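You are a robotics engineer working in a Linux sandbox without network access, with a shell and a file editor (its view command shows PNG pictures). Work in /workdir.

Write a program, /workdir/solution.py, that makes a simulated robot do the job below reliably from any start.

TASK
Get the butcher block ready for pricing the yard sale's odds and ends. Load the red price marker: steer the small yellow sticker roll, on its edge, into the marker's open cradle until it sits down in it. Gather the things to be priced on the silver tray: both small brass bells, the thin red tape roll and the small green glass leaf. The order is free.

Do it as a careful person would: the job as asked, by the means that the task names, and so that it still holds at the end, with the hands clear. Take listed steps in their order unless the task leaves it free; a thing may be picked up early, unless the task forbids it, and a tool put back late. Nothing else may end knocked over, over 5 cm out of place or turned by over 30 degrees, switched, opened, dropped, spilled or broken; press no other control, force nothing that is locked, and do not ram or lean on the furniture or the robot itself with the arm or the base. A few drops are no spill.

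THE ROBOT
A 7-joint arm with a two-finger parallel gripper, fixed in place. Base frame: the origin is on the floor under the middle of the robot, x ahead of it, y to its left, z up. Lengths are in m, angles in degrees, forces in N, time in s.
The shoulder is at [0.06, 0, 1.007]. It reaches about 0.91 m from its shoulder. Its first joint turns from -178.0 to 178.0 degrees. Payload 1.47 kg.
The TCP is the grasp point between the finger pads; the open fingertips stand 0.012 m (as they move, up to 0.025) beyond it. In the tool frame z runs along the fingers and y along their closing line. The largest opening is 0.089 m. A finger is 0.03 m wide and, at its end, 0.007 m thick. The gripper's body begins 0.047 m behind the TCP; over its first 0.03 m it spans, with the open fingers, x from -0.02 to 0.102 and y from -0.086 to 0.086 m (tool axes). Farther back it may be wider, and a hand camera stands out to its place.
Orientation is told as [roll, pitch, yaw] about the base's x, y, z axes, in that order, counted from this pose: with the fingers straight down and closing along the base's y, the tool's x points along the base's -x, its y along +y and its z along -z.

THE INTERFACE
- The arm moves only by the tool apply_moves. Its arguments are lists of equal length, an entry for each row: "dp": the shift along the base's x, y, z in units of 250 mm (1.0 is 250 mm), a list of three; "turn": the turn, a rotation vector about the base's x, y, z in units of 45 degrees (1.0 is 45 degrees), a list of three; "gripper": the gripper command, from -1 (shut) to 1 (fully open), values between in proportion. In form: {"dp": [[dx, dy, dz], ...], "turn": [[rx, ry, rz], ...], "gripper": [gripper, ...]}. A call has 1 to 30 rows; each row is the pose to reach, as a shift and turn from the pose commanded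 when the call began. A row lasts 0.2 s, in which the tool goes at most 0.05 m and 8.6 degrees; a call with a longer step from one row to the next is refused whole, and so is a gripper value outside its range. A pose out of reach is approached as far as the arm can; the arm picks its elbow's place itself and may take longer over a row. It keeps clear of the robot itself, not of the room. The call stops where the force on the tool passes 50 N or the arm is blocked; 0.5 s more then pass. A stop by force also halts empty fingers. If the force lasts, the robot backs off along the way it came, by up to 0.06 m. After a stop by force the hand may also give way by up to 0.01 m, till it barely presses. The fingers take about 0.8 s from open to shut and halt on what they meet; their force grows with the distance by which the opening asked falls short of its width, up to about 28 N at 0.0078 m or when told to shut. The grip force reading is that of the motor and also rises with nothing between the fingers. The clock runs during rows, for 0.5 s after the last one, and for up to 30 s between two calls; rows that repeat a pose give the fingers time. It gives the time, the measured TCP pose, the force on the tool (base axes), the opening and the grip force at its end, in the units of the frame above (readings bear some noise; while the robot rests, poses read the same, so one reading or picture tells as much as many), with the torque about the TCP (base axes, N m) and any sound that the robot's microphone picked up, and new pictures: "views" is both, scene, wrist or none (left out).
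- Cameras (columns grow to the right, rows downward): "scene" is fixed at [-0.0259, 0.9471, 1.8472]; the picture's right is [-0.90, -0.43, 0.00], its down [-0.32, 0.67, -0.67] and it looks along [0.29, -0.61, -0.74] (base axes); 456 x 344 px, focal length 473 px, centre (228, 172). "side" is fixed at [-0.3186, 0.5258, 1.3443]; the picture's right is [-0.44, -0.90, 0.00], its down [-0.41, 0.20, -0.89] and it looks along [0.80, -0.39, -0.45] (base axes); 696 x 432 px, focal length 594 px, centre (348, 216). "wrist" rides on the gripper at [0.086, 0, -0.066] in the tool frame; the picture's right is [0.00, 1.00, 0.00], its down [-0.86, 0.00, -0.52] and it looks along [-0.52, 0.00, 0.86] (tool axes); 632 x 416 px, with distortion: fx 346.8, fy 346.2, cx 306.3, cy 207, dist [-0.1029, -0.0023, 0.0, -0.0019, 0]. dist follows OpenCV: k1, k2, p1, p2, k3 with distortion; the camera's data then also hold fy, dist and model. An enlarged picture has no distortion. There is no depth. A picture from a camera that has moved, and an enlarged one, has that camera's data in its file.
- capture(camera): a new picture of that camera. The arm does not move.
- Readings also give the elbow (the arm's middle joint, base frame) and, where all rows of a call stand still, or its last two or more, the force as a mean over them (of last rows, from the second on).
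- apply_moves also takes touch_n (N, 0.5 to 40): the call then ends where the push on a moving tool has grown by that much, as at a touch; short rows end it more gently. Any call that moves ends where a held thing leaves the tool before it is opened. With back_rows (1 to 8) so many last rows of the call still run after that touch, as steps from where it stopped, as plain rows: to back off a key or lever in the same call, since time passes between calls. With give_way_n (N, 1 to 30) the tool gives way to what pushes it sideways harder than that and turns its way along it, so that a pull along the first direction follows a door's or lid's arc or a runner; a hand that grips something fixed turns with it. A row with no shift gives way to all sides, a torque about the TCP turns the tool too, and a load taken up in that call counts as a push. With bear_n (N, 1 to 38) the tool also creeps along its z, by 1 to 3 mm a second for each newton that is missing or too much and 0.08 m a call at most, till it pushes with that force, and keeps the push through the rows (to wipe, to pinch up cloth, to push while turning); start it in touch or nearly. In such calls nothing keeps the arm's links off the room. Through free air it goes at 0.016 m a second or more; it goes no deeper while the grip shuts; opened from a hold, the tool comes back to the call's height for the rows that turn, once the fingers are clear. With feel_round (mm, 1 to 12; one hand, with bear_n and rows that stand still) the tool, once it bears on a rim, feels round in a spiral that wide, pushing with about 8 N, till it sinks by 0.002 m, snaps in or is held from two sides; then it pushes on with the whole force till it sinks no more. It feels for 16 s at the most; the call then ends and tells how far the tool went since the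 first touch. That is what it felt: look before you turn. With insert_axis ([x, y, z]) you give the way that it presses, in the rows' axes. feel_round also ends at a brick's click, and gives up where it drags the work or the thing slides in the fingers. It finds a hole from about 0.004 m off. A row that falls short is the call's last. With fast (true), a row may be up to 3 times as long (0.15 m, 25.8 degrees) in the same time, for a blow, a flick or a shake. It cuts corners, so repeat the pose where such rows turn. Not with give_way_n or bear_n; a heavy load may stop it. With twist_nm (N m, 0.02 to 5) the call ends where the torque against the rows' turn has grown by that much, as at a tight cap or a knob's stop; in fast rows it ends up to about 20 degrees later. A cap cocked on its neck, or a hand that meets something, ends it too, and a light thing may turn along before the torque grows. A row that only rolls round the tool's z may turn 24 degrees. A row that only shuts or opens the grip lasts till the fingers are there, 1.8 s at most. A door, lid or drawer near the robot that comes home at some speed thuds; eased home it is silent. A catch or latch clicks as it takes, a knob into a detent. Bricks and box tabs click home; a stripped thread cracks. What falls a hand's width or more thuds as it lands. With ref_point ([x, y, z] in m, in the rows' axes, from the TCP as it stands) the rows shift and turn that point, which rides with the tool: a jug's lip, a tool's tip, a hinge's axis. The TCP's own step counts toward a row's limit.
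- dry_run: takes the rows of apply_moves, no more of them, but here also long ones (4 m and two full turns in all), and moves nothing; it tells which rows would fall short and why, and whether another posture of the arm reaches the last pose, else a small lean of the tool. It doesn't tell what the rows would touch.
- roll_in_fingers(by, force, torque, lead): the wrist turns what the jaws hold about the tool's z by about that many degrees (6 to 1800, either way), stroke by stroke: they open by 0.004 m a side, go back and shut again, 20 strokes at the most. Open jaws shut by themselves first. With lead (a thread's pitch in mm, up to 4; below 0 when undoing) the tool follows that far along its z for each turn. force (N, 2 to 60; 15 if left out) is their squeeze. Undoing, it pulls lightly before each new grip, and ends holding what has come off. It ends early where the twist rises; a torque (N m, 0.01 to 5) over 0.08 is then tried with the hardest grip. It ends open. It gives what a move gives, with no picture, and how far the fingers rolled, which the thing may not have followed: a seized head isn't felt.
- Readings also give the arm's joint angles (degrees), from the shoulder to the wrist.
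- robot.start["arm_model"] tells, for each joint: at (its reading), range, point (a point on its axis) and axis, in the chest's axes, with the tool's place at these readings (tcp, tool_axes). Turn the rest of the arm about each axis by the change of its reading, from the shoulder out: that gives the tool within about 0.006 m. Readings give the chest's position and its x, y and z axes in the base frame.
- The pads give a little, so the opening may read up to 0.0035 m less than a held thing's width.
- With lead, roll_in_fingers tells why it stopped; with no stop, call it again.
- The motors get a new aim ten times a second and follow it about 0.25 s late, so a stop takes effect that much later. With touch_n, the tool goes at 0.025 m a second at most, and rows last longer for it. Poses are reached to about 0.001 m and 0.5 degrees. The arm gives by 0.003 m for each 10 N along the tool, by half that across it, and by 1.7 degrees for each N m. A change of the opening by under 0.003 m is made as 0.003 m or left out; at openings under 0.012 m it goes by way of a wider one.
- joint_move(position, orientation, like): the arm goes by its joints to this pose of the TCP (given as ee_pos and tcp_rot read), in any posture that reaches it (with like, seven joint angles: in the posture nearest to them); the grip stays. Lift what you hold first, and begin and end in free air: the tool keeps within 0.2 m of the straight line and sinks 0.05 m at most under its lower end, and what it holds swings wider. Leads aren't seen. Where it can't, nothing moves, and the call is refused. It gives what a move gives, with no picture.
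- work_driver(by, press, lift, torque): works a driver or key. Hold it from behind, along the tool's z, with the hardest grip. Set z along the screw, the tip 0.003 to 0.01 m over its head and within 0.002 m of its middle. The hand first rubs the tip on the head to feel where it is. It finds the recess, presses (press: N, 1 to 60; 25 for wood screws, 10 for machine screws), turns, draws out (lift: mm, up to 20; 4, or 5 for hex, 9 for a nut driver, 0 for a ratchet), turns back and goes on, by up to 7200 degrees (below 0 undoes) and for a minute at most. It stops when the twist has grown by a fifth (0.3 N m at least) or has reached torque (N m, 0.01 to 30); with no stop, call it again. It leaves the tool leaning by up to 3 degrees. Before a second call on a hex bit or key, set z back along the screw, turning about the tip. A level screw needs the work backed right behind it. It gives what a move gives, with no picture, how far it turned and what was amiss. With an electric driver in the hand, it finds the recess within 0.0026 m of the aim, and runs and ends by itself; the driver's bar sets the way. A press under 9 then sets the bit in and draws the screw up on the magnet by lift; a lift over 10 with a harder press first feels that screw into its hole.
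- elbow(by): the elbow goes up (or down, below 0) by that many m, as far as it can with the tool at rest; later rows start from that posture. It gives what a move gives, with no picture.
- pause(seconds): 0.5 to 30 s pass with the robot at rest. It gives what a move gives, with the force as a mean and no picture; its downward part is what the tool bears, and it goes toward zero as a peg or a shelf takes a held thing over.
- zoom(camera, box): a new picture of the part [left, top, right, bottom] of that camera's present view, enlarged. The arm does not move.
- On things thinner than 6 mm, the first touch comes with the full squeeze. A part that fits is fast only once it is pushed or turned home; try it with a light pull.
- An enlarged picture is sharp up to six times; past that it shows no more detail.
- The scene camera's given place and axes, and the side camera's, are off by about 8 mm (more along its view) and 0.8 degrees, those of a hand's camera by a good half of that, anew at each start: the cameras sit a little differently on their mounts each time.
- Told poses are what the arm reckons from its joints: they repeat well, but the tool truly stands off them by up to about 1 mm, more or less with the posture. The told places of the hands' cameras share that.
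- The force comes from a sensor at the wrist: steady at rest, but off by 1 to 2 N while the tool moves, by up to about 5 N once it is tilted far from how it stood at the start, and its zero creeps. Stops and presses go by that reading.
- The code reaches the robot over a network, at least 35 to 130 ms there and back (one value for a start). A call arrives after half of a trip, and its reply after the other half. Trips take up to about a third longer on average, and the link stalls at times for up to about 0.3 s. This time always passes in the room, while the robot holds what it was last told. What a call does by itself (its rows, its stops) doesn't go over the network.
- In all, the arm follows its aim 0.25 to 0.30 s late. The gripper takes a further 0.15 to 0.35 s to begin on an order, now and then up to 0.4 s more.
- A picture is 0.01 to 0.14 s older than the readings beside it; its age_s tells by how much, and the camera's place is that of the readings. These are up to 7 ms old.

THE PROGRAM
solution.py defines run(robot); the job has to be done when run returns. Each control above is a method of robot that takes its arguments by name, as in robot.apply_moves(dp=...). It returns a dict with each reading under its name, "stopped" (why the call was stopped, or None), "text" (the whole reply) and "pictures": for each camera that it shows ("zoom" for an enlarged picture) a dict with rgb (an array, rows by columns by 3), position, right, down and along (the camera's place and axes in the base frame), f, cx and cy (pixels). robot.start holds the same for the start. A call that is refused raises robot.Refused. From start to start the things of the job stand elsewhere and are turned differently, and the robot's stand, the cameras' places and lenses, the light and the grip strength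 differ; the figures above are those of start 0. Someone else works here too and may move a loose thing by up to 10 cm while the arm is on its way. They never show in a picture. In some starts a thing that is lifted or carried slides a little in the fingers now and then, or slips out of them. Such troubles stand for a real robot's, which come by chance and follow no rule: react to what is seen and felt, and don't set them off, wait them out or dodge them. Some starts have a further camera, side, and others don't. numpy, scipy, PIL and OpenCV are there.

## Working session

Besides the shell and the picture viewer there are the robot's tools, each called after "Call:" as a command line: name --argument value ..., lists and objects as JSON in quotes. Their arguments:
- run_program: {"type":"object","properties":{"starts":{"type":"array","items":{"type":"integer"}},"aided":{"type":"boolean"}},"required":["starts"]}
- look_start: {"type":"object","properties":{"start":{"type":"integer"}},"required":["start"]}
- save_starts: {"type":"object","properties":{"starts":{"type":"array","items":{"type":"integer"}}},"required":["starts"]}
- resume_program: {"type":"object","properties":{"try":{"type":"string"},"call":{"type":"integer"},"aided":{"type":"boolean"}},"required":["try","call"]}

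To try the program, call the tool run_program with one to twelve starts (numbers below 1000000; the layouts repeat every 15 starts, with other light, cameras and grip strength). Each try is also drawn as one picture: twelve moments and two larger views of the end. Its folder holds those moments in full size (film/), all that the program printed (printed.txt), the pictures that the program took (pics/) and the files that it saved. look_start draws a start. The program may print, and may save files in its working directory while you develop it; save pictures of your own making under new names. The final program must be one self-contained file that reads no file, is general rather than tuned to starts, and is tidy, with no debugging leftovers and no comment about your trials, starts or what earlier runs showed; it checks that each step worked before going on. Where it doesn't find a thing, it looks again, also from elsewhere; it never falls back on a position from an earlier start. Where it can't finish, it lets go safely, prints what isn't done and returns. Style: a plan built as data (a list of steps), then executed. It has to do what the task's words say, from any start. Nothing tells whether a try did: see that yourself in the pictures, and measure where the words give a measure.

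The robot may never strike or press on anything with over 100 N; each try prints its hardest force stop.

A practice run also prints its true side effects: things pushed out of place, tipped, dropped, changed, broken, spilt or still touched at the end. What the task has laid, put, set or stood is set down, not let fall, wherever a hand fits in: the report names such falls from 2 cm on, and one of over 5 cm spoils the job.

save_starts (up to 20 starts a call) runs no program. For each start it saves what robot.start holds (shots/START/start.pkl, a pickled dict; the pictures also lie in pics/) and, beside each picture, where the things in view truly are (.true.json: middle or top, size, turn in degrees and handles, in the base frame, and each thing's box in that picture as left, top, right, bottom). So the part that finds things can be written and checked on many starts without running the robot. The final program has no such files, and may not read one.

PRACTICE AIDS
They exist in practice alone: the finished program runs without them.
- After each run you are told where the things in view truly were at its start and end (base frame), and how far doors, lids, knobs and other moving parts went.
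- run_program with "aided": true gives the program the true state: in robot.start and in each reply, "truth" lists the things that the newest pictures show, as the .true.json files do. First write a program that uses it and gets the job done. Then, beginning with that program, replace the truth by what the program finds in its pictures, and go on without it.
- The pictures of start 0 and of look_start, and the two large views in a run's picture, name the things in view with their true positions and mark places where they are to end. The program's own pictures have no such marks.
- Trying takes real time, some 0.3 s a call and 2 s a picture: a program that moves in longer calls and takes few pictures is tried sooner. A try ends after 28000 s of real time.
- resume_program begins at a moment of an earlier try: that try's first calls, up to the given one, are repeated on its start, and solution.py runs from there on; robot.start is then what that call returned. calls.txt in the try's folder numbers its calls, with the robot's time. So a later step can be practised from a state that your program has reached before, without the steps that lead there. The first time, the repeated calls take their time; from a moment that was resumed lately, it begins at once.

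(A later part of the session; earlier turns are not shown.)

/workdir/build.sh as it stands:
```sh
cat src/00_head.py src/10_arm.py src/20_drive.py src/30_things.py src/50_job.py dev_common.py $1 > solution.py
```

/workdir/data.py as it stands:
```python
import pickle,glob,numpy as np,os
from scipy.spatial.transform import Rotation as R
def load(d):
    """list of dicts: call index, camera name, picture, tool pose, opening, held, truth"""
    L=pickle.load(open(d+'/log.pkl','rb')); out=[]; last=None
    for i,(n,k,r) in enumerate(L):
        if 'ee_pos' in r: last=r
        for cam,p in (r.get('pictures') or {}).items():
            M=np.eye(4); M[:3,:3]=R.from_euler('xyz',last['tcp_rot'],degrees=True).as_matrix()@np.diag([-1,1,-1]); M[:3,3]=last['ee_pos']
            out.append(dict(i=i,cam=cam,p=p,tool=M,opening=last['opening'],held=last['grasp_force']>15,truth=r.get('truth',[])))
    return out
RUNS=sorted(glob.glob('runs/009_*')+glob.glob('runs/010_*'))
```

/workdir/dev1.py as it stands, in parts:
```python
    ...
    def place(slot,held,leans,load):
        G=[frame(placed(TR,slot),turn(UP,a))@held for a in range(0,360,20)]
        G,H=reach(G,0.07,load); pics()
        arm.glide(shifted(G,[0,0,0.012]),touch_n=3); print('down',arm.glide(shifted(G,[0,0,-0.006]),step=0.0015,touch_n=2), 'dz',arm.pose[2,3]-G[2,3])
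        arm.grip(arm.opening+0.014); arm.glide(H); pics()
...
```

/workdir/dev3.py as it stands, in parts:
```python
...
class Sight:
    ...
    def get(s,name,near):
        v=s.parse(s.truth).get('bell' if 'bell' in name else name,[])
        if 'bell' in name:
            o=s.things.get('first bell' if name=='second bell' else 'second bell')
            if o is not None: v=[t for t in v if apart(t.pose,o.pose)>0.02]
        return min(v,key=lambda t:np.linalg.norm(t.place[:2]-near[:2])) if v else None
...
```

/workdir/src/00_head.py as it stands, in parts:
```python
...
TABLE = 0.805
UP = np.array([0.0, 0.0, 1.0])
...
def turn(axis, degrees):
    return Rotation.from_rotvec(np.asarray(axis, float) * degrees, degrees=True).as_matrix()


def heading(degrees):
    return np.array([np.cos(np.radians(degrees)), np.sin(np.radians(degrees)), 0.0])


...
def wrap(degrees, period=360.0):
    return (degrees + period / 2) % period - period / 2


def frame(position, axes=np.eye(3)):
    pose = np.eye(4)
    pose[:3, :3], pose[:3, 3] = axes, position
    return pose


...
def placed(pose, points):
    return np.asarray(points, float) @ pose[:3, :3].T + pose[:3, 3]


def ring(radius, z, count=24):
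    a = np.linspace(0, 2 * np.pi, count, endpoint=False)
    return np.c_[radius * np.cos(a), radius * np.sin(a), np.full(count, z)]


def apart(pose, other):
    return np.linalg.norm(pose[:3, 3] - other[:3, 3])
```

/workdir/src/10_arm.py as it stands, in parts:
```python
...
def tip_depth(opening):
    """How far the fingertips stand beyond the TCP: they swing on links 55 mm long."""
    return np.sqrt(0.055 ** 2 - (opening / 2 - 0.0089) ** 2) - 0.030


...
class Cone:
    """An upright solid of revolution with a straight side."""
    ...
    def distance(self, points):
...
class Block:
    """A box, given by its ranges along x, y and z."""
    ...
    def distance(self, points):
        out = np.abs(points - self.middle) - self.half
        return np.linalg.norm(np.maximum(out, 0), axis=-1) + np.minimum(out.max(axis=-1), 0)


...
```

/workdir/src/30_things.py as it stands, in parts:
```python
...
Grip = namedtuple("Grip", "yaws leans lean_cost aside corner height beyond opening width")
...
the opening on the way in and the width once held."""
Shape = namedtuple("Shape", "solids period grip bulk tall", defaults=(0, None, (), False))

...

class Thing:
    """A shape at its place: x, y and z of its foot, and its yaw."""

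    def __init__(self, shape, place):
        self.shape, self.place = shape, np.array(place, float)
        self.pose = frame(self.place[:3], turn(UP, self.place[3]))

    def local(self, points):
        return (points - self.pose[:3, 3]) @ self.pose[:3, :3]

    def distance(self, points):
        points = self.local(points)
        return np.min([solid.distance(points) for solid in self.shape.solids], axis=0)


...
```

View /workdir/v/a.png

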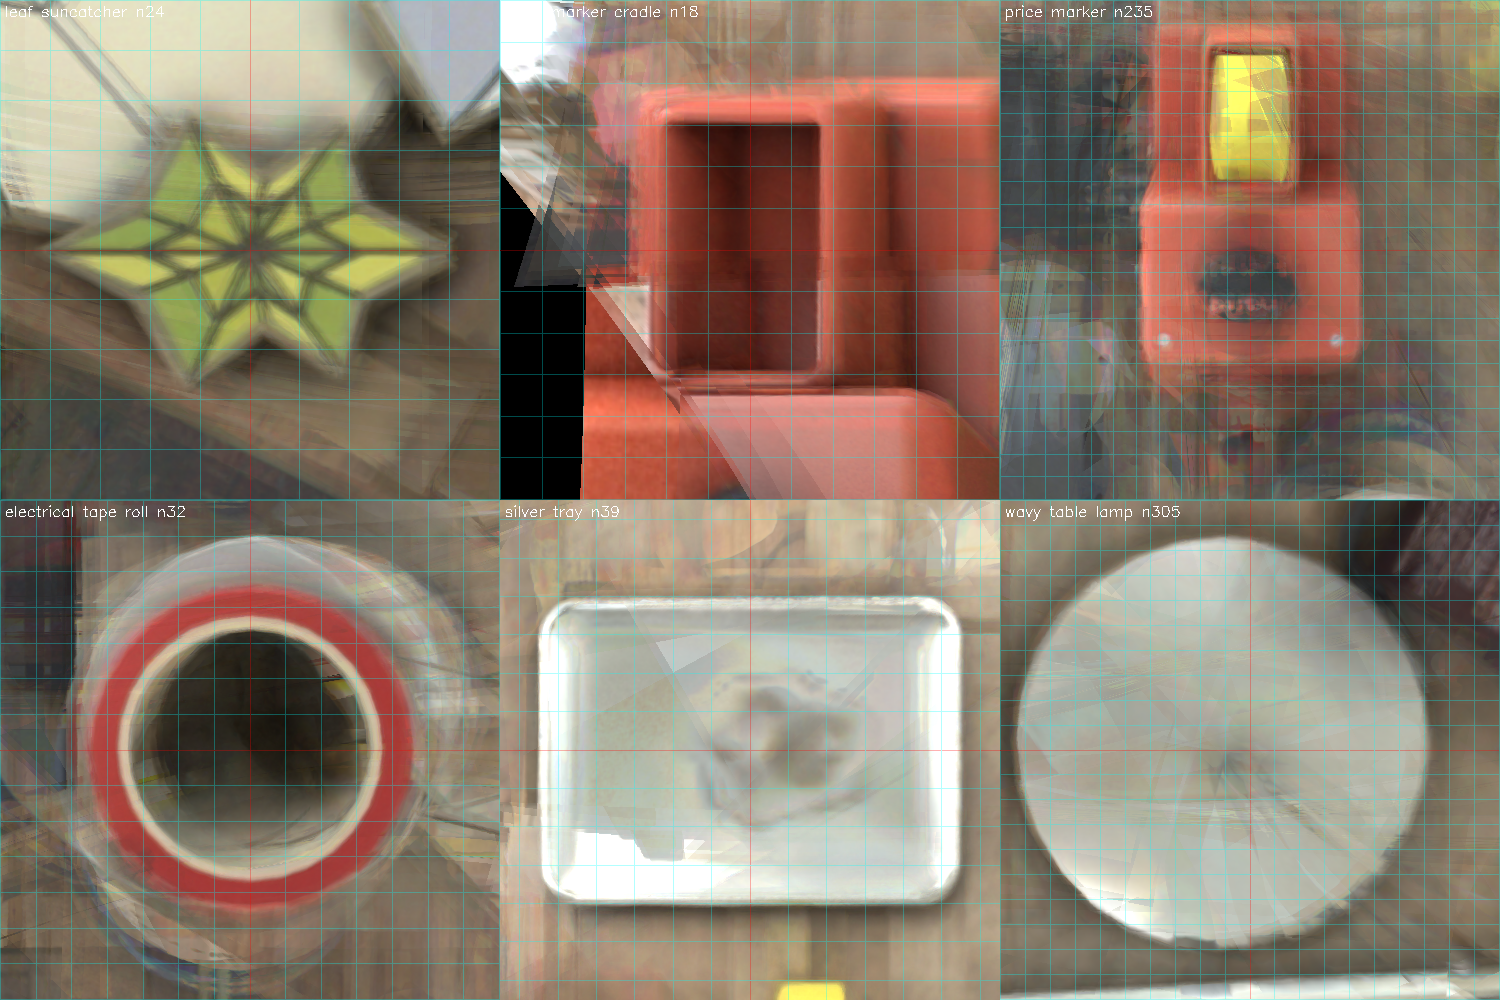

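```bash
cd /workdir && python3 - <<'E'
s=open('src/30_things.py').read()
a=s.index('Shape = namedtuple'); b=s.index('class Thing')
s=s[:a]+'''Look = namedtuple("Look", "colour parts holes levels", defaults=((), (0.0,)))
Look.__doc__ = """How a thing is known: its colour, the convex parts that have it and those that lack it,
and the heights over the block at which its foot may be."""
Shape = namedtuple("Shape", "solids period look grip bulk tall", defaults=(None, (), False))


def turned(*profile):
    """Points of a solid of revolution, from pairs of radius and height."""
    return np.vstack([ring(radius, z, 36) for radius, z in profile])


def rounded(xs, ys, zs, radius):
    """Points of a box whose upright edges are rounded."""
    corners = product((xs[0] + radius, xs[1] - radius), (ys[0] + radius, ys[1] - radius), zs)
    return np.vstack([ring(radius, 0, 16) + corner for corner in corners])


def star(outline, height):
    """The slices of a flat star, from the points round one half of it."""
    points = [*outline, *[(x, -y) for x, y in outline[-2::-1]]]
    return [np.array([(*point, z) for point in ((0, 0), *pair) for z in (0, height)]) for pair in zip(points, points[1:])]


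ALL_ROUND = range(0, 360, 15)
ROLL_RADIUS = 0.0285
SEAT = 0.049
STACK_TOP = 0.084
TRAY_FLOOR = 0.005
TRAY_ROOM = np.array([0.098, 0.068])

LAMP = Shape(
    [Cone(0, 0.02, 0.085), Cone(0, 0.5, 0.028), Cone(0.457, 0.675, 0.156, 0.064)], 0,
    Look("pale", [turned((0.082, 0), (0.082, 0.005))]), tall=True)
CARTON = Shape(
    [Block((-0.075, 0.075), (-0.0425, 0.0425), (0, 0.115))], 180,
    Look("maroon", [rounded((-0.075, 0.075), (-0.0425, 0.0425), (0, 0.115), 0.002)]))
STACK = Shape(
    [Cone(0, STACK_TOP, 0.059)], 0,
    Look("unlike wood", [turned((0.056, 0), (0.056, STACK_TOP))], [turned((0.036, STACK_TOP + 0.01))]))
MARKER = Shape(
    [Block((-0.065, 0.05), (-0.149, 0.035), (0, 0.055)), Block((-0.05, 0.05), (-0.125, -0.033), (0, 0.075)),
     Block((-0.021, 0.021), (-0.034, 0.034), (0, 0.067)), Cone(0, 0.101, 0.022, middle=(0, -0.069))], 360,
    Look("red", [rounded((-0.048, 0.048), (-0.11, 0.035), (0.004, 0.043), 0.005),
                 rounded((-0.048, 0.048), (-0.11, -0.033), (0.004, 0.073), 0.005),
                 rounded((-0.022, 0.022), (-0.034, 0.034), (0.04, 0.067), 0.003)],
         [turned((0.02, 0.092), (0.02, 0.1)) + (0, -0.069, 0)]))
TRAY = Shape(
    [Block((x - 0.004, x + 0.004), (-0.08, 0.08), (0, 0.012)) for x in (-0.106, 0.106)]
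    + [Block((-0.11, 0.11), (y - 0.004, y + 0.004), (0, 0.012)) for y in (-0.076, 0.076)], 180,
    Look("unlike wood", [rounded((-0.11, 0.11), (-0.08, 0.08), (0.009, 0.012), 0.018)]))
ROLL = Shape(
    [Block((-0.015, 0.015), (-0.026, 0.026), (0, 0.057))], 180,
    Look("yellow", [turned((ROLL_RADIUS, -0.015), (ROLL_RADIUS, 0.015))[:, ::-1] + ROLL_RADIUS * UP], levels=(0, SEAT)),
    Grip((-90, 90), range(-40, 41, 5), 6, 0, 0, 0.027, 0, 0.055, 0.03),
    [(0, 0, ROLL_RADIUS, 0.031)])
TAPE = Shape(
    [Cone(0, 0.012, 0.046)], 0,
    Look("red", [turned((0.045, 0), (0.045, 0.012))], [turned((0.0367, 0.012))], (0, STACK_TOP)),
    Grip(ALL_ROUND, (-10, 0, 10), 80, 0.038, 0, 0.0025, 0, 0.036, 0.016),
    np.c_[ring(0.038, 0.006, 12), np.full(12, 0.009)])
BELL = Shape(
    [Cone(0, 0.034, 0.016, 0.006)], 0,
    Look("brass", [turned((0.016, 0), (0.016, 0.002), (0.009, 0.018), (0.003, 0.027))]),
    Grip(ALL_ROUND, range(-45, 46, 5), 25, 0, 0.011, 0, 0.005, 0.048, 0.029),
    [(0, 0, 0.014, 0.017)])
LEAF = Shape(
    [Block((-0.04, 0.036), (-0.006, 0.006), (0, 0.005)), Block((-0.016, 0.016), (-0.026, 0.026), (0, 0.005))], 360,
    Look("green", star([(0.0355, 0), (0.0185, 0.008), (0.015, 0.023), (-0.0015, 0.014), (-0.015, 0.0245),
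                        (-0.0245, 0.009), (-0.0425, 0)], 0.005), levels=(0.005,)),
    Grip((0, 180), (-9, -6, -4, -2, 0, 2, 4, 6, 9), 500, 0, 0, 0, 0.008, 0.064, 0.05),
    [(x, y, 0.003, 0.007) for x, y in ((-0.035, 0), (0.031, 0), *product((-0.012, 0.012), (-0.02, 0.02)))])

SHAPES = {"lamp": LAMP, "carton": CARTON, "tape stack": STACK, "price marker": MARKER, "tray": TRAY,
          "sticker roll": ROLL, "red tape roll": TAPE, "glass leaf": LEAF, "first bell": BELL, "second bell": BELL}


'''+s[b:]
open('src/30_things.py','w').write(s)
E
cat > src/40_view.py <<'E'
# ---------------------------------------------------------------- pictures

EYE = np.array([0.086, 0.0, -0.066])
LINE_OF_SIGHT = np.array([-0.55, 0.0, 0.835])
WOOD_FROM_GREY = np.array([0.11, 0.10])


def ramp(values, zero, one):
    return np.clip((values - zero) / (one - zero), 0, 1)


# How well a pixel has each colour, from its red over green (a), its green over blue (b) and its
# brightness (c): all as logarithms, and counted from those of the block's wood.
COLOURS = {
    "pale": lambda a, b, c: ramp(a + b, -0.05, -0.16) * ramp(c, -0.6, -0.3),
    "unlike wood": lambda a, b, c: np.max([ramp(a + b, -0.05, -0.16), ramp(a, 0.15, 0.3), ramp(b, 0.1, 0.2)], axis=0),
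    "maroon": lambda a, b, c: ramp(b, -0.04, -0.12) * np.maximum(ramp(c, 0.1, -0.2), ramp(a, -0.1, -0.05)),
    "red": lambda a, b, c: ramp(a, 0.12, 0.42),
    "yellow": lambda a, b, c: ramp(b, 0.25, 0.55) * ramp(a, 0.2, 0.1),
    "green": lambda a, b, c: ramp(b - a, 0.1, 0.28) * ramp(a, -0.02, -0.08) * ramp(b, 0.65, 0.55),
    "brass": lambda a, b, c: ramp(b, 0.05, 0.17) * ramp(a, -0.09, -0.04) * ramp(a, 0.25, 0.15) * ramp(b, 0.6, 0.45),
}


def fingers(opening):
    """Convex parts of the fingers and their links, in the tool frame."""
    pad, tip = opening / 2, tip_depth(opening)
    boxes = (Block((-0.016, 0.016), (pad - 0.001, pad + 0.01), (tip - 0.045, tip + 0.001)),
             Block((-0.018, 0.018), (pad - 0.004, pad + 0.04), (tip - 0.075, tip - 0.036)))
    return [box.corners * (1, side, 1) for box in boxes for side in (-1, 1)]


class View:
    """A picture freed of distortion, with its camera, its colours and the part that the hand leaves free."""

    def __init__(self, picture):
        self.focal = np.array([picture["f"], picture.get("fy") or picture["f"]])
        self.centre = np.array([picture["cx"], picture["cy"]]) - 0.5
        self.told = self.camera = frame(picture["position"], np.transpose([picture[k] for k in ("right", "down", "along")]))
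        lens = np.vstack([np.c_[np.diag(self.focal), self.centre], UP])
        rgb = cv2.undistort(np.ascontiguousarray(picture["rgb"]), lens, np.array(picture.get("dist") or [0.0] * 5))
        self.grey = cv2.cvtColor(rgb, cv2.COLOR_RGB2GRAY)
        red, green, blue = cv2.split(np.log(cv2.GaussianBlur(rgb.astype(np.float32), (0, 0), 1.0) + 8))
        self.tones = np.dstack([red - green, green - blue, green])
        self.free = np.ones(self.grey.shape, np.float32)
        self.wood, self.layers = np.zeros(3), {}

    def project(self, points):
        seen = (points - self.camera[:3, 3]) @ self.camera[:3, :3]
        return self.centre + self.focal * seen[..., :2] / np.maximum(seen[..., 2:], 0.01)

    def sample(self, image, points):
        """The image's values at a grid of points in the room, and 0 outside the picture."""
        return cv2.remap(image, self.project(points).astype(np.float32), None, cv2.INTER_LINEAR)

    def layer(self, colour):
        """From 1 where a pixel has the colour to -1 where it has not; 0 where the hand hides it."""
        if colour not in self.layers:
            match = COLOURS[colour](*np.moveaxis(self.tones - self.wood, 2, 0))
            self.layers[colour] = ((2 * match - 1) * self.free).astype(np.float32)
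        return self.layers[colour]

    def cover(self, pose, parts, holes=(), margin=6):
        """The window that the parts fall in, their silhouette there, and which share of them is in the picture."""
        outlines = [self.project(placed(pose, points)) for points in (*parts, *holes)]
        points = np.vstack(outlines)
        low = np.clip(points.min(axis=0) - margin, 0, self.grey.shape[::-1]).astype(int)
        high = np.clip(points.max(axis=0) + margin, 0, self.grey.shape[::-1]).astype(int)
        mask = np.zeros((high - low)[::-1], np.uint8)
        for i, outline in enumerate(outlines if mask.size else ()):
            hull = cv2.convexHull(np.int32(16 * np.clip(outline - low, -3000, 3000)))
            cv2.fillConvexPoly(mask, hull, 255 * (i < len(parts)), cv2.LINE_AA, 4)
        inside = ((points >= 0) & (points < self.grey.shape[::-1])).all(axis=1).mean()
        return np.s_[low[1]:high[1], low[0]:high[0]], mask, inside

    def hide(self, pose, parts):
        window, mask, _ = self.cover(pose, parts, margin=12)
        if mask.size:
            self.free[window][cv2.dilate(mask, np.ones((15, 15))) > 0] = 0

    def overlap(self, thing):
        """How many pixels of the thing's colour its silhouette covers, less those of other colours."""
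        look = thing.shape.look
        window, mask, _ = self.cover(thing.pose, look.parts, look.holes, margin=2)
        return (self.layer(look.colour)[window] * mask).sum() / 255

    def rating(self, thing):
        """How well the thing's outline parts its colour from the others (up to 1), and which share of it shows."""
        look = thing.shape.look
        window, mask, inside = self.cover(thing.pose, look.parts, look.holes)
        if not mask.any():
            return 0.0, 0.0
        mask, free, layer = np.uint8(mask > 200), self.free[window], self.layer(look.colour)[window]
        inner = mask > cv2.erode(mask, np.ones((9, 9)))
        outer = cv2.dilate(mask, np.ones((9, 9))) > mask
        means = [layer[band].sum() / max(free[band].sum(), 1) for band in (inner, outer)]
        return (means[0] - means[1]) / 2, inside * free[inner].sum() / max(inner.sum(), 1)


def grid(middle, half, z, step=0.004):
    offsets = np.arange(-half, half + step / 2, step)
    x, y = np.meshgrid(middle[0] + offsets, middle[1] + offsets, indexing="ij")
    return np.dstack([x, y, np.full_like(x, z)])


def wood_tone(views, middle):
    """The block's tone in one camera's views: the common one that has grey at the right distance."""
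    points = grid(middle, 0.28, TABLE)
    tones = np.vstack([view.sample(view.tones, points)[view.sample(view.free, points) > 0.99] for view in views])
    edges = np.arange(-0.3, 0.5, 0.01)
    counts = [np.histogram2d(*(tones[:, :2] + shift).T, (edges, edges))[0] for shift in (0, WOOD_FROM_GREY)]
    both = np.prod([ndimage.gaussian_filter(count, 1.5) for count in counts], axis=0)
    peak = edges[list(np.unravel_index(both.argmax(), both.shape))] + 0.005
    return np.median(tones[np.argsort(np.abs(tones[:, :2] - peak).sum(axis=1))[:len(tones) // 4]], axis=0)


def fit(thing, views, step=0.006, free_height=False):
    """The thing moved to where its silhouette covers most of its colour."""
    axes = np.diag([step, step, step, 1200 * step])[[True, True, free_height, thing.shape.period > 0]]

    def moved(steps):
        return Thing(thing.shape, thing.place + steps @ axes)

    simplex = np.vstack([np.zeros(len(axes)), np.eye(len(axes))])
    best = optimize.minimize(lambda steps: -sum(view.overlap(moved(steps)) for view in views), simplex[0],
                             method="Nelder-Mead", options=dict(initial_simplex=simplex, xatol=0.02, fatol=1e9, maxfev=200))
    return moved(best.x)


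def rating(thing, views):
    """The mean rating of the two views that show the thing best."""
    ratings = sorted(value for value, share in (view.rating(thing) for view in views) if share > 0.45)
    return np.mean(ratings[-2:]) if ratings else 0.0


def detect(shape, views, middle, half, count=4):
    """Likely places of the shape in a square on the block, as pairs of rating and thing, the best first."""
    look, found = shape.look, []
    points = np.vstack(look.parts)
    low, high = points.min(axis=0), points.max(axis=0)
    radius = np.sqrt(np.prod((high - low)[:2])) / 2
    for level in look.levels:
        plane = grid(middle, half, TABLE + level + (low[2] + high[2]) / 2)
        votes = sum(np.maximum(view.sample(view.layer(look.colour), plane), -0.3) for view in views)
        blobs = -ndimage.gaussian_laplace(votes, 0.65 * radius / 0.004)
        peaks = blobs == ndimage.maximum_filter(blobs, int(radius / 0.004) + 1)
        for spot in plane[peaks][np.argsort(-blobs[peaks])[:count]]:
            things = [Thing(shape, (*(spot - turn(UP, yaw) @ (low + high) / 2)[:2], TABLE + level, yaw))
                      for yaw in range(0, shape.period or 1, 20)]
            things.sort(key=lambda thing: -sum(view.overlap(thing) for view in views))
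            things = [fit(thing, views, radius / 4) for thing in things[:1 + shape.period // 120]]
            thing = max(things, key=lambda thing: sum(view.overlap(thing) for view in views))
            found.append((rating(thing, views), thing))
    return sorted(found, key=lambda pair: -pair[0])
E
cat > pv.py <<'E'
# perception bench
import time,sys
from data import *
G={}
exec(''.join(open('src/'+f).read() for f in ('00_head.py','10_arm.py','20_drive.py','30_things.py','40_view.py')),G); globals().update({k:v for k,v in G.items() if not k.startswith('__')})
np.set_printoptions(precision=3,suppress=True,linewidth=200)
NAMES={'wavy table lamp':'lamp','clock box':'carton','masking tape roll':'tape stack','price marker cradle':'price marker','silver tray':'tray','price sticker roll':'sticker roll','electrical tape roll':'red tape roll','leaf suncatcher':'glass leaf','small brass bell':'first bell'}
def truth(T):
    out=[]
    for t in T:
        if t['name'] not in NAMES: continue
        n=NAMES[t['name']]; sh=SHAPES[n]; p=np.array(t.get('centre',t.get('top'))); z=t.get('foot_top_z',[TABLE])[0]
        if sh is LAMP: z=TABLE; p=p+turn(UP,t['yaw'])@[-.011,.003,0]
        if sh is LEAF: p=p+0.0035*heading(t['yaw'])
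        if sh is ROLL: z=p[2]-0.0285
        if sh is MARKER: z=TABLE
        out.append((n,Thing(sh,(p[0],p[1],z,t['yaw'] if sh.period else 0))))
    return out
HE=pickle.load(open('handeye.pkl','rb'))
def views(d,n=None):
    V=[]
    for v in [v for v in load(d) if v['cam']=='wrist'][:n]:
        w=View(v['p']); X=HE[d]; w.camera=w.told@frame(X[:3],Rotation.from_rotvec(X[3:]).as_matrix()); w.hide(v['tool'],fingers(v['opening'])); w.truth=truth(v['truth']); w.held=v['held']; w.i=v['i']; w.tool=v['tool']; w.rgb=v['p']; V.append(w)
        if w.held:
            for n_,t in w.truth:
                if t.shape.grip and np.linalg.norm(t.place[:3]-v['tool'][:3,3])<0.07: w.hide(t.pose,t.shape.look.parts); w.truth=[x for x in w.truth if x[1] is not t]
    lamp=[t for w in V for n,t in w.truth if n=='lamp'][0]; wood=wood_tone(V[:5],lamp.place)
    for w in V: w.wood=wood
    return V,lamp
def show(w,things=(),colour=None):
    p=w.rgb; im=cv2.undistort(np.ascontiguousarray(p['rgb']),np.vstack([np.c_[np.diag(w.focal),w.centre],UP]),np.array(p.get('dist') or [0.]*5))[...,::-1].copy()
    if colour: im=cv2.cvtColor(np.uint8(127+127*w.layer(colour)),cv2.COLOR_GRAY2BGR)
    for t in things:
        win,m,_=w.cover(t.pose,t.shape.look.parts,t.shape.look.holes)
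        if m.size: m=np.uint8(m>200); im[win][m>cv2.erode(m,np.ones((3,3)))]=(255,0,255)
    return im
def sheet(ims,cols,W=500):
    ims=[cv2.resize(i,(W,W*416//632),interpolation=cv2.INTER_AREA) for i in ims]
    while len(ims)%cols: ims.append(0*ims[0])
    cv2.imwrite('v/a.png',np.vstack([np.hstack(ims[j:j+cols]) for j in range(0,len(ims),cols)]))
def err(t,T):
    c=[u for n,u in T if u.shape is t.shape]
    if not c: return np.full(4,np.nan)
    u=min(c,key=lambda u:apart(u.pose,t.pose)); return np.r_[u.local(t.place[:3])*1000,wrap(t.place[3]-u.place[3],t.shape.period or 1e-9)]
E
cat > t13.py <<'E'
from pv import *
for d in RUNS[int(sys.argv[1])::2]:
    V,lamp=views(d,5); T=[x for w in V for x in w.truth]; line=d[-2:]+' '; t0=time.time()
    for n,sh in list(SHAPES.items())[:-1]:
        F=detect(sh,V,lamp.place,0.32); k=2 if sh is BELL else 1
        ok=[f for f in F if np.linalg.norm(err(f[1],T)[:3])<20]; bad=[f[0] for f in F if not np.linalg.norm(err(f[1],T)[:3])<20]
        line+='%s %s/%.2f %s| '%(n.split()[-1][:4],' '.join('%.2f'%f[0] for f in ok[:k]),max(bad+[0]),str(err(ok[0][1],T)[[0,1,3]].round().astype(int)).replace('  ',' ') if ok else 'MISS')
    print(line,'%.0fs'%(time.time()-t0),flush=True)
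E
export OMP_NUM_THREADS=1; python3 t13.py 0 > v/o1.txt 2>&1 & OMP_NUM_THREADS=1 python3 t13.py 1 > v/o2.txt 2>&1; wait; cat v/o1.txt v/o2.txt
```

```text
Traceback (most recent call last):
  File "/workdir/t13.py", line 3, in <module>
    V,lamp=views(d,5); T=[x for w in V for x in w.truth]; line=d[-2:]+' '; t0=time.time()
           ~~~~~^^^^^
  File "/workdir/pv.py", line 23, in views
    w=View(v['p']); X=HE[d]; w.camera=w.told@frame(X[:3],Rotation.from_rotvec(X[3:]).as_matrix()); w.hide(v['tool'],fingers(v['opening'])); w.truth=truth(v['truth']); w.held=v['held']; w.i=v['i']; w.tool=v['tool']; w.rgb=v['p']; V.append(w)
  File "<string>", line 586, in __init__
ValueError: The truth value of an array with more than one element is ambiguous. Use a.any() or a.all()
Traceback (most recent call last):
  File "/workdir/t13.py", line 3, in <module>
    V,lamp=views(d,5); T=[x for w in V for x in w.truth]; line=d[-2:]+' '; t0=time.time()
           ~~~~~^^^^^
  File "/workdir/pv.py", line 23, in views
    w=View(v['p']); X=HE[d]; w.camera=w.told@frame(X[:3],Rotation.from_rotvec(X[3:]).as_matrix()); w.hide(v['tool'],fingers(v['opening'])); w.truth=truth(v['truth']); w.held=v['held']; w.i=v['i']; w.tool=v['tool']; w.rgb=v['p']; V.append(w)
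  File "<string>", line 586, in __init__
ValueError: The truth value of an array with more than one element is ambiguous. Use a.any() or a.all()
```

```bash
cd /workdir && ls && cat build.sh && wc -l src/* && cat src/00_head.py && cat src/30_things.py
```

```text
allfake.sh
ba.py
build.sh
cam0.pkl
caps.py
carve.py
data.py
dev1.py
dev2.py
dev3.py
dev_common.py
fake.py
handeye.pkl
handeye0.pkl
kin.py
lib0.py
mont.py
mont2.py
ortho.py
over.py
pics
pv.py
runs
shots
showvox.py
solution.py
src
start0
t1.py
t10.py
t11.py
t12.py
t13.py
t2.py
t3.py
t4.py
t5.py
t6.py
t7.py
t8.py
t9.py
v
vox.pkl
cat src/00_head.py src/10_arm.py src/20_drive.py src/30_things.py src/50_job.py dev_common.py $1 > solution.py
   69 src/00_head.py
  319 src/10_arm.py
   46 src/20_drive.py
  111 src/30_things.py
  154 src/40_view.py
  307 src/50_job.py
 1006 total
"""Get the butcher block ready for pricing.

The sticker roll goes into the price marker's cradle; both bells, the red tape roll and the
glass leaf go on the tray. Things are found by fitting their shapes to the pictures, and every
move is checked against a model of the whole arm, since the wrist cannot feel a link's contact.
Lengths are in m and angles in degrees.
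"""
from collections import namedtuple
from itertools import product

import cv2
import numpy as np
from scipy import ndimage, optimize
from scipy.spatial import ConvexHull
from scipy.spatial.transform import Rotation

TABLE = 0.805
UP = np.array([0.0, 0.0, 1.0])
HAND_DOWN = np.diag([-1.0, 1.0, -1.0])


class Trouble(Exception):
    """A step did not work out; the message says what was seen or felt."""


def turn(axis, degrees):
    return Rotation.from_rotvec(np.asarray(axis, float) * degrees, degrees=True).as_matrix()


def heading(degrees):
    return np.array([np.cos(np.radians(degrees)), np.sin(np.radians(degrees)), 0.0])


def bearing(vector):
    return np.degrees(np.arctan2(vector[1], vector[0]))


def wrap(degrees, period=360.0):
    return (degrees + period / 2) % period - period / 2


def frame(position, axes=np.eye(3)):
    pose = np.eye(4)
    pose[:3, :3], pose[:3, 3] = axes, position
    return pose


def hand_pose(position, yaw, lean=0.0):
    """Fingers down, the camera looking towards yaw; a lean swings them that way."""
    return frame(position, Rotation.from_euler("ZY", (yaw, -lean), degrees=True).as_matrix() @ HAND_DOWN)


def shifted(pose, shift):
    return frame(pose[:3, 3] + shift, pose[:3, :3])


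def placed(pose, points):
    return np.asarray(points, float) @ pose[:3, :3].T + pose[:3, 3]


def ring(radius, z, count=24):
    a = np.linspace(0, 2 * np.pi, count, endpoint=False)
    return np.c_[radius * np.cos(a), radius * np.sin(a), np.full(count, z)]


def apart(pose, other):
    return np.linalg.norm(pose[:3, 3] - other[:3, 3])


# ---------------------------------------------------------------- the things

Grip = namedtuple("Grip", "yaws leans lean_cost aside corner height beyond opening width")
Grip.__doc__ = """How a thing is taken: the hand's yaws against it, its leans and what ten degrees of
lean cost; how far aside of its middle the pads meet, and how far towards a leaning finger's low
corner; the fingertips' height over its foot and how far beyond that they feel for the ground;
the opening on the way in and the width once held."""
Look = namedtuple("Look", "colour parts holes levels", defaults=((), (0.0,)))
Look.__doc__ = """How a thing is known: its colour, the convex parts that have it and those that lack it,
and the heights over the block at which its foot may be."""
Shape = namedtuple("Shape", "solids period look grip bulk tall", defaults=(None, (), False))


def turned(*profile):
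    """Points of a solid of revolution, from pairs of radius and height."""
    return np.vstack([ring(radius, z, 36) for radius, z in profile])


def rounded(xs, ys, zs, radius):
    """Points of a box whose upright edges are rounded."""
    corners = product((xs[0] + radius, xs[1] - radius), (ys[0] + radius, ys[1] - radius), zs)
    return np.vstack([ring(radius, 0, 16) + corner for corner in corners])


def star(outline, height):
    """The slices of a flat star, from the points round one half of it."""
    points = [*outline, *[(x, -y) for x, y in outline[-2::-1]]]
    return [np.array([(*point, z) for point in ((0, 0), *pair) for z in (0, height)]) for pair in zip(points, points[1:])]


ALL_ROUND = range(0, 360, 15)
ROLL_RADIUS = 0.0285
SEAT = 0.049
STACK_TOP = 0.084
TRAY_FLOOR = 0.005
TRAY_ROOM = np.array([0.098, 0.068])

LAMP = Shape(
    [Cone(0, 0.02, 0.085), Cone(0, 0.5, 0.028), Cone(0.457, 0.675, 0.156, 0.064)], 0,
    Look("pale", [turned((0.082, 0), (0.082, 0.005))]), tall=True)
CARTON = Shape(
    [Block((-0.075, 0.075), (-0.0425, 0.0425), (0, 0.115))], 180,
    Look("maroon", [rounded((-0.075, 0.075), (-0.0425, 0.0425), (0, 0.115), 0.002)]))
STACK = Shape(
    [Cone(0, STACK_TOP, 0.059)], 0,
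    Look("unlike wood", [turned((0.056, 0), (0.056, STACK_TOP))], [turned((0.036, STACK_TOP + 0.01))]))
MARKER = Shape(
    [Block((-0.065, 0.05), (-0.149, 0.035), (0, 0.055)), Block((-0.05, 0.05), (-0.125, -0.033), (0, 0.075)),
     Block((-0.021, 0.021), (-0.034, 0.034), (0, 0.067)), Cone(0, 0.101, 0.022, middle=(0, -0.069))], 360,
    Look("red", [rounded((-0.048, 0.048), (-0.11, 0.035), (0.004, 0.043), 0.005),
                 rounded((-0.048, 0.048), (-0.11, -0.033), (0.004, 0.073), 0.005),
                 rounded((-0.022, 0.022), (-0.034, 0.034), (0.04, 0.067), 0.003)],
         [turned((0.02, 0.092), (0.02, 0.1)) + (0, -0.069, 0)]))
TRAY = Shape(
    [Block((x - 0.004, x + 0.004), (-0.08, 0.08), (0, 0.012)) for x in (-0.106, 0.106)]
    + [Block((-0.11, 0.11), (y - 0.004, y + 0.004), (0, 0.012)) for y in (-0.076, 0.076)], 180,
    Look("unlike wood", [rounded((-0.11, 0.11), (-0.08, 0.08), (0.009, 0.012), 0.018)]))
ROLL = Shape(
    [Block((-0.015, 0.015), (-0.026, 0.026), (0, 0.057))], 180,
    Look("yellow", [turned((ROLL_RADIUS, -0.015), (ROLL_RADIUS, 0.015))[:, ::-1] + ROLL_RADIUS * UP], levels=(0, SEAT)),
    Grip((-90, 90), range(-40, 41, 5), 6, 0, 0, 0.027, 0, 0.055, 0.03),
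    [(0, 0, ROLL_RADIUS, 0.031)])
TAPE = Shape(
    [Cone(0, 0.012, 0.046)], 0,
    Look("red", [turned((0.045, 0), (0.045, 0.012))], [turned((0.0367, 0.012))], (0, STACK_TOP)),
    Grip(ALL_ROUND, (-10, 0, 10), 80, 0.038, 0, 0.0025, 0, 0.036, 0.016),
    np.c_[ring(0.038, 0.006, 12), np.full(12, 0.009)])
BELL = Shape(
    [Cone(0, 0.034, 0.016, 0.006)], 0,
    Look("brass", [turned((0.016, 0), (0.016, 0.002), (0.009, 0.018), (0.003, 0.027))]),
    Grip(ALL_ROUND, range(-45, 46, 5), 25, 0, 0.011, 0, 0.005, 0.048, 0.029),
    [(0, 0, 0.014, 0.017)])
LEAF = Shape(
    [Block((-0.04, 0.036), (-0.006, 0.006), (0, 0.005)), Block((-0.016, 0.016), (-0.026, 0.026), (0, 0.005))], 360,
    Look("green", star([(0.0355, 0), (0.0185, 0.008), (0.015, 0.023), (-0.0015, 0.014), (-0.015, 0.0245),
                        (-0.0245, 0.009), (-0.0425, 0)], 0.005), levels=(0.005,)),
    Grip((0, 180), (-9, -6, -4, -2, 0, 2, 4, 6, 9), 500, 0, 0, 0, 0.008, 0.064, 0.05),
    [(x, y, 0.003, 0.007) for x, y in ((-0.035, 0), (0.031, 0), *product((-0.012, 0.012), (-0.02, 0.02)))])

SHAPES = {"lamp": LAMP, "carton": CARTON, "tape stack": STACK, "price marker": MARKER, "tray": TRAY,
          "sticker roll": ROLL, "red tape roll": TAPE, "glass leaf": LEAF, "first bell": BELL, "second bell": BELL}


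class Thing:
    """A shape at its place: x, y and z of its foot, and its yaw."""

    def __init__(self, shape, place):
        self.shape, self.place = shape, np.array(place, float)
        self.pose = frame(self.place[:3], turn(UP, self.place[3]))

    def local(self, points):
        return (points - self.pose[:3, 3]) @ self.pose[:3, :3]

    def distance(self, points):
        points = self.local(points)
        return np.min([solid.distance(points) for solid in self.shape.solids], axis=0)


def grasps(thing):
    """Tool poses that take the thing, and what each costs."""
    grip, poses, costs = thing.shape.grip, [], []
    tip = tip_depth(grip.opening if grip.beyond else grip.width)
    for yaw, lean, aside in product(grip.yaws, grip.leans, {-grip.aside, grip.aside}):
        hand = hand_pose((0, 0, 0), yaw, lean)
        pinch = placed(hand, (np.clip(lean / 20, -1, 1) * grip.corner, aside, tip))
        lowest = placed(hand, (np.sign(lean) * 0.014, 0, tip))
        poses.append(thing.pose @ shifted(hand, (-pinch[0], -pinch[1], grip.height - lowest[2])))
        costs.append(grip.lean_cost * (lean / 10) ** 2)
    return np.array(poses), np.array(costs, float)
```

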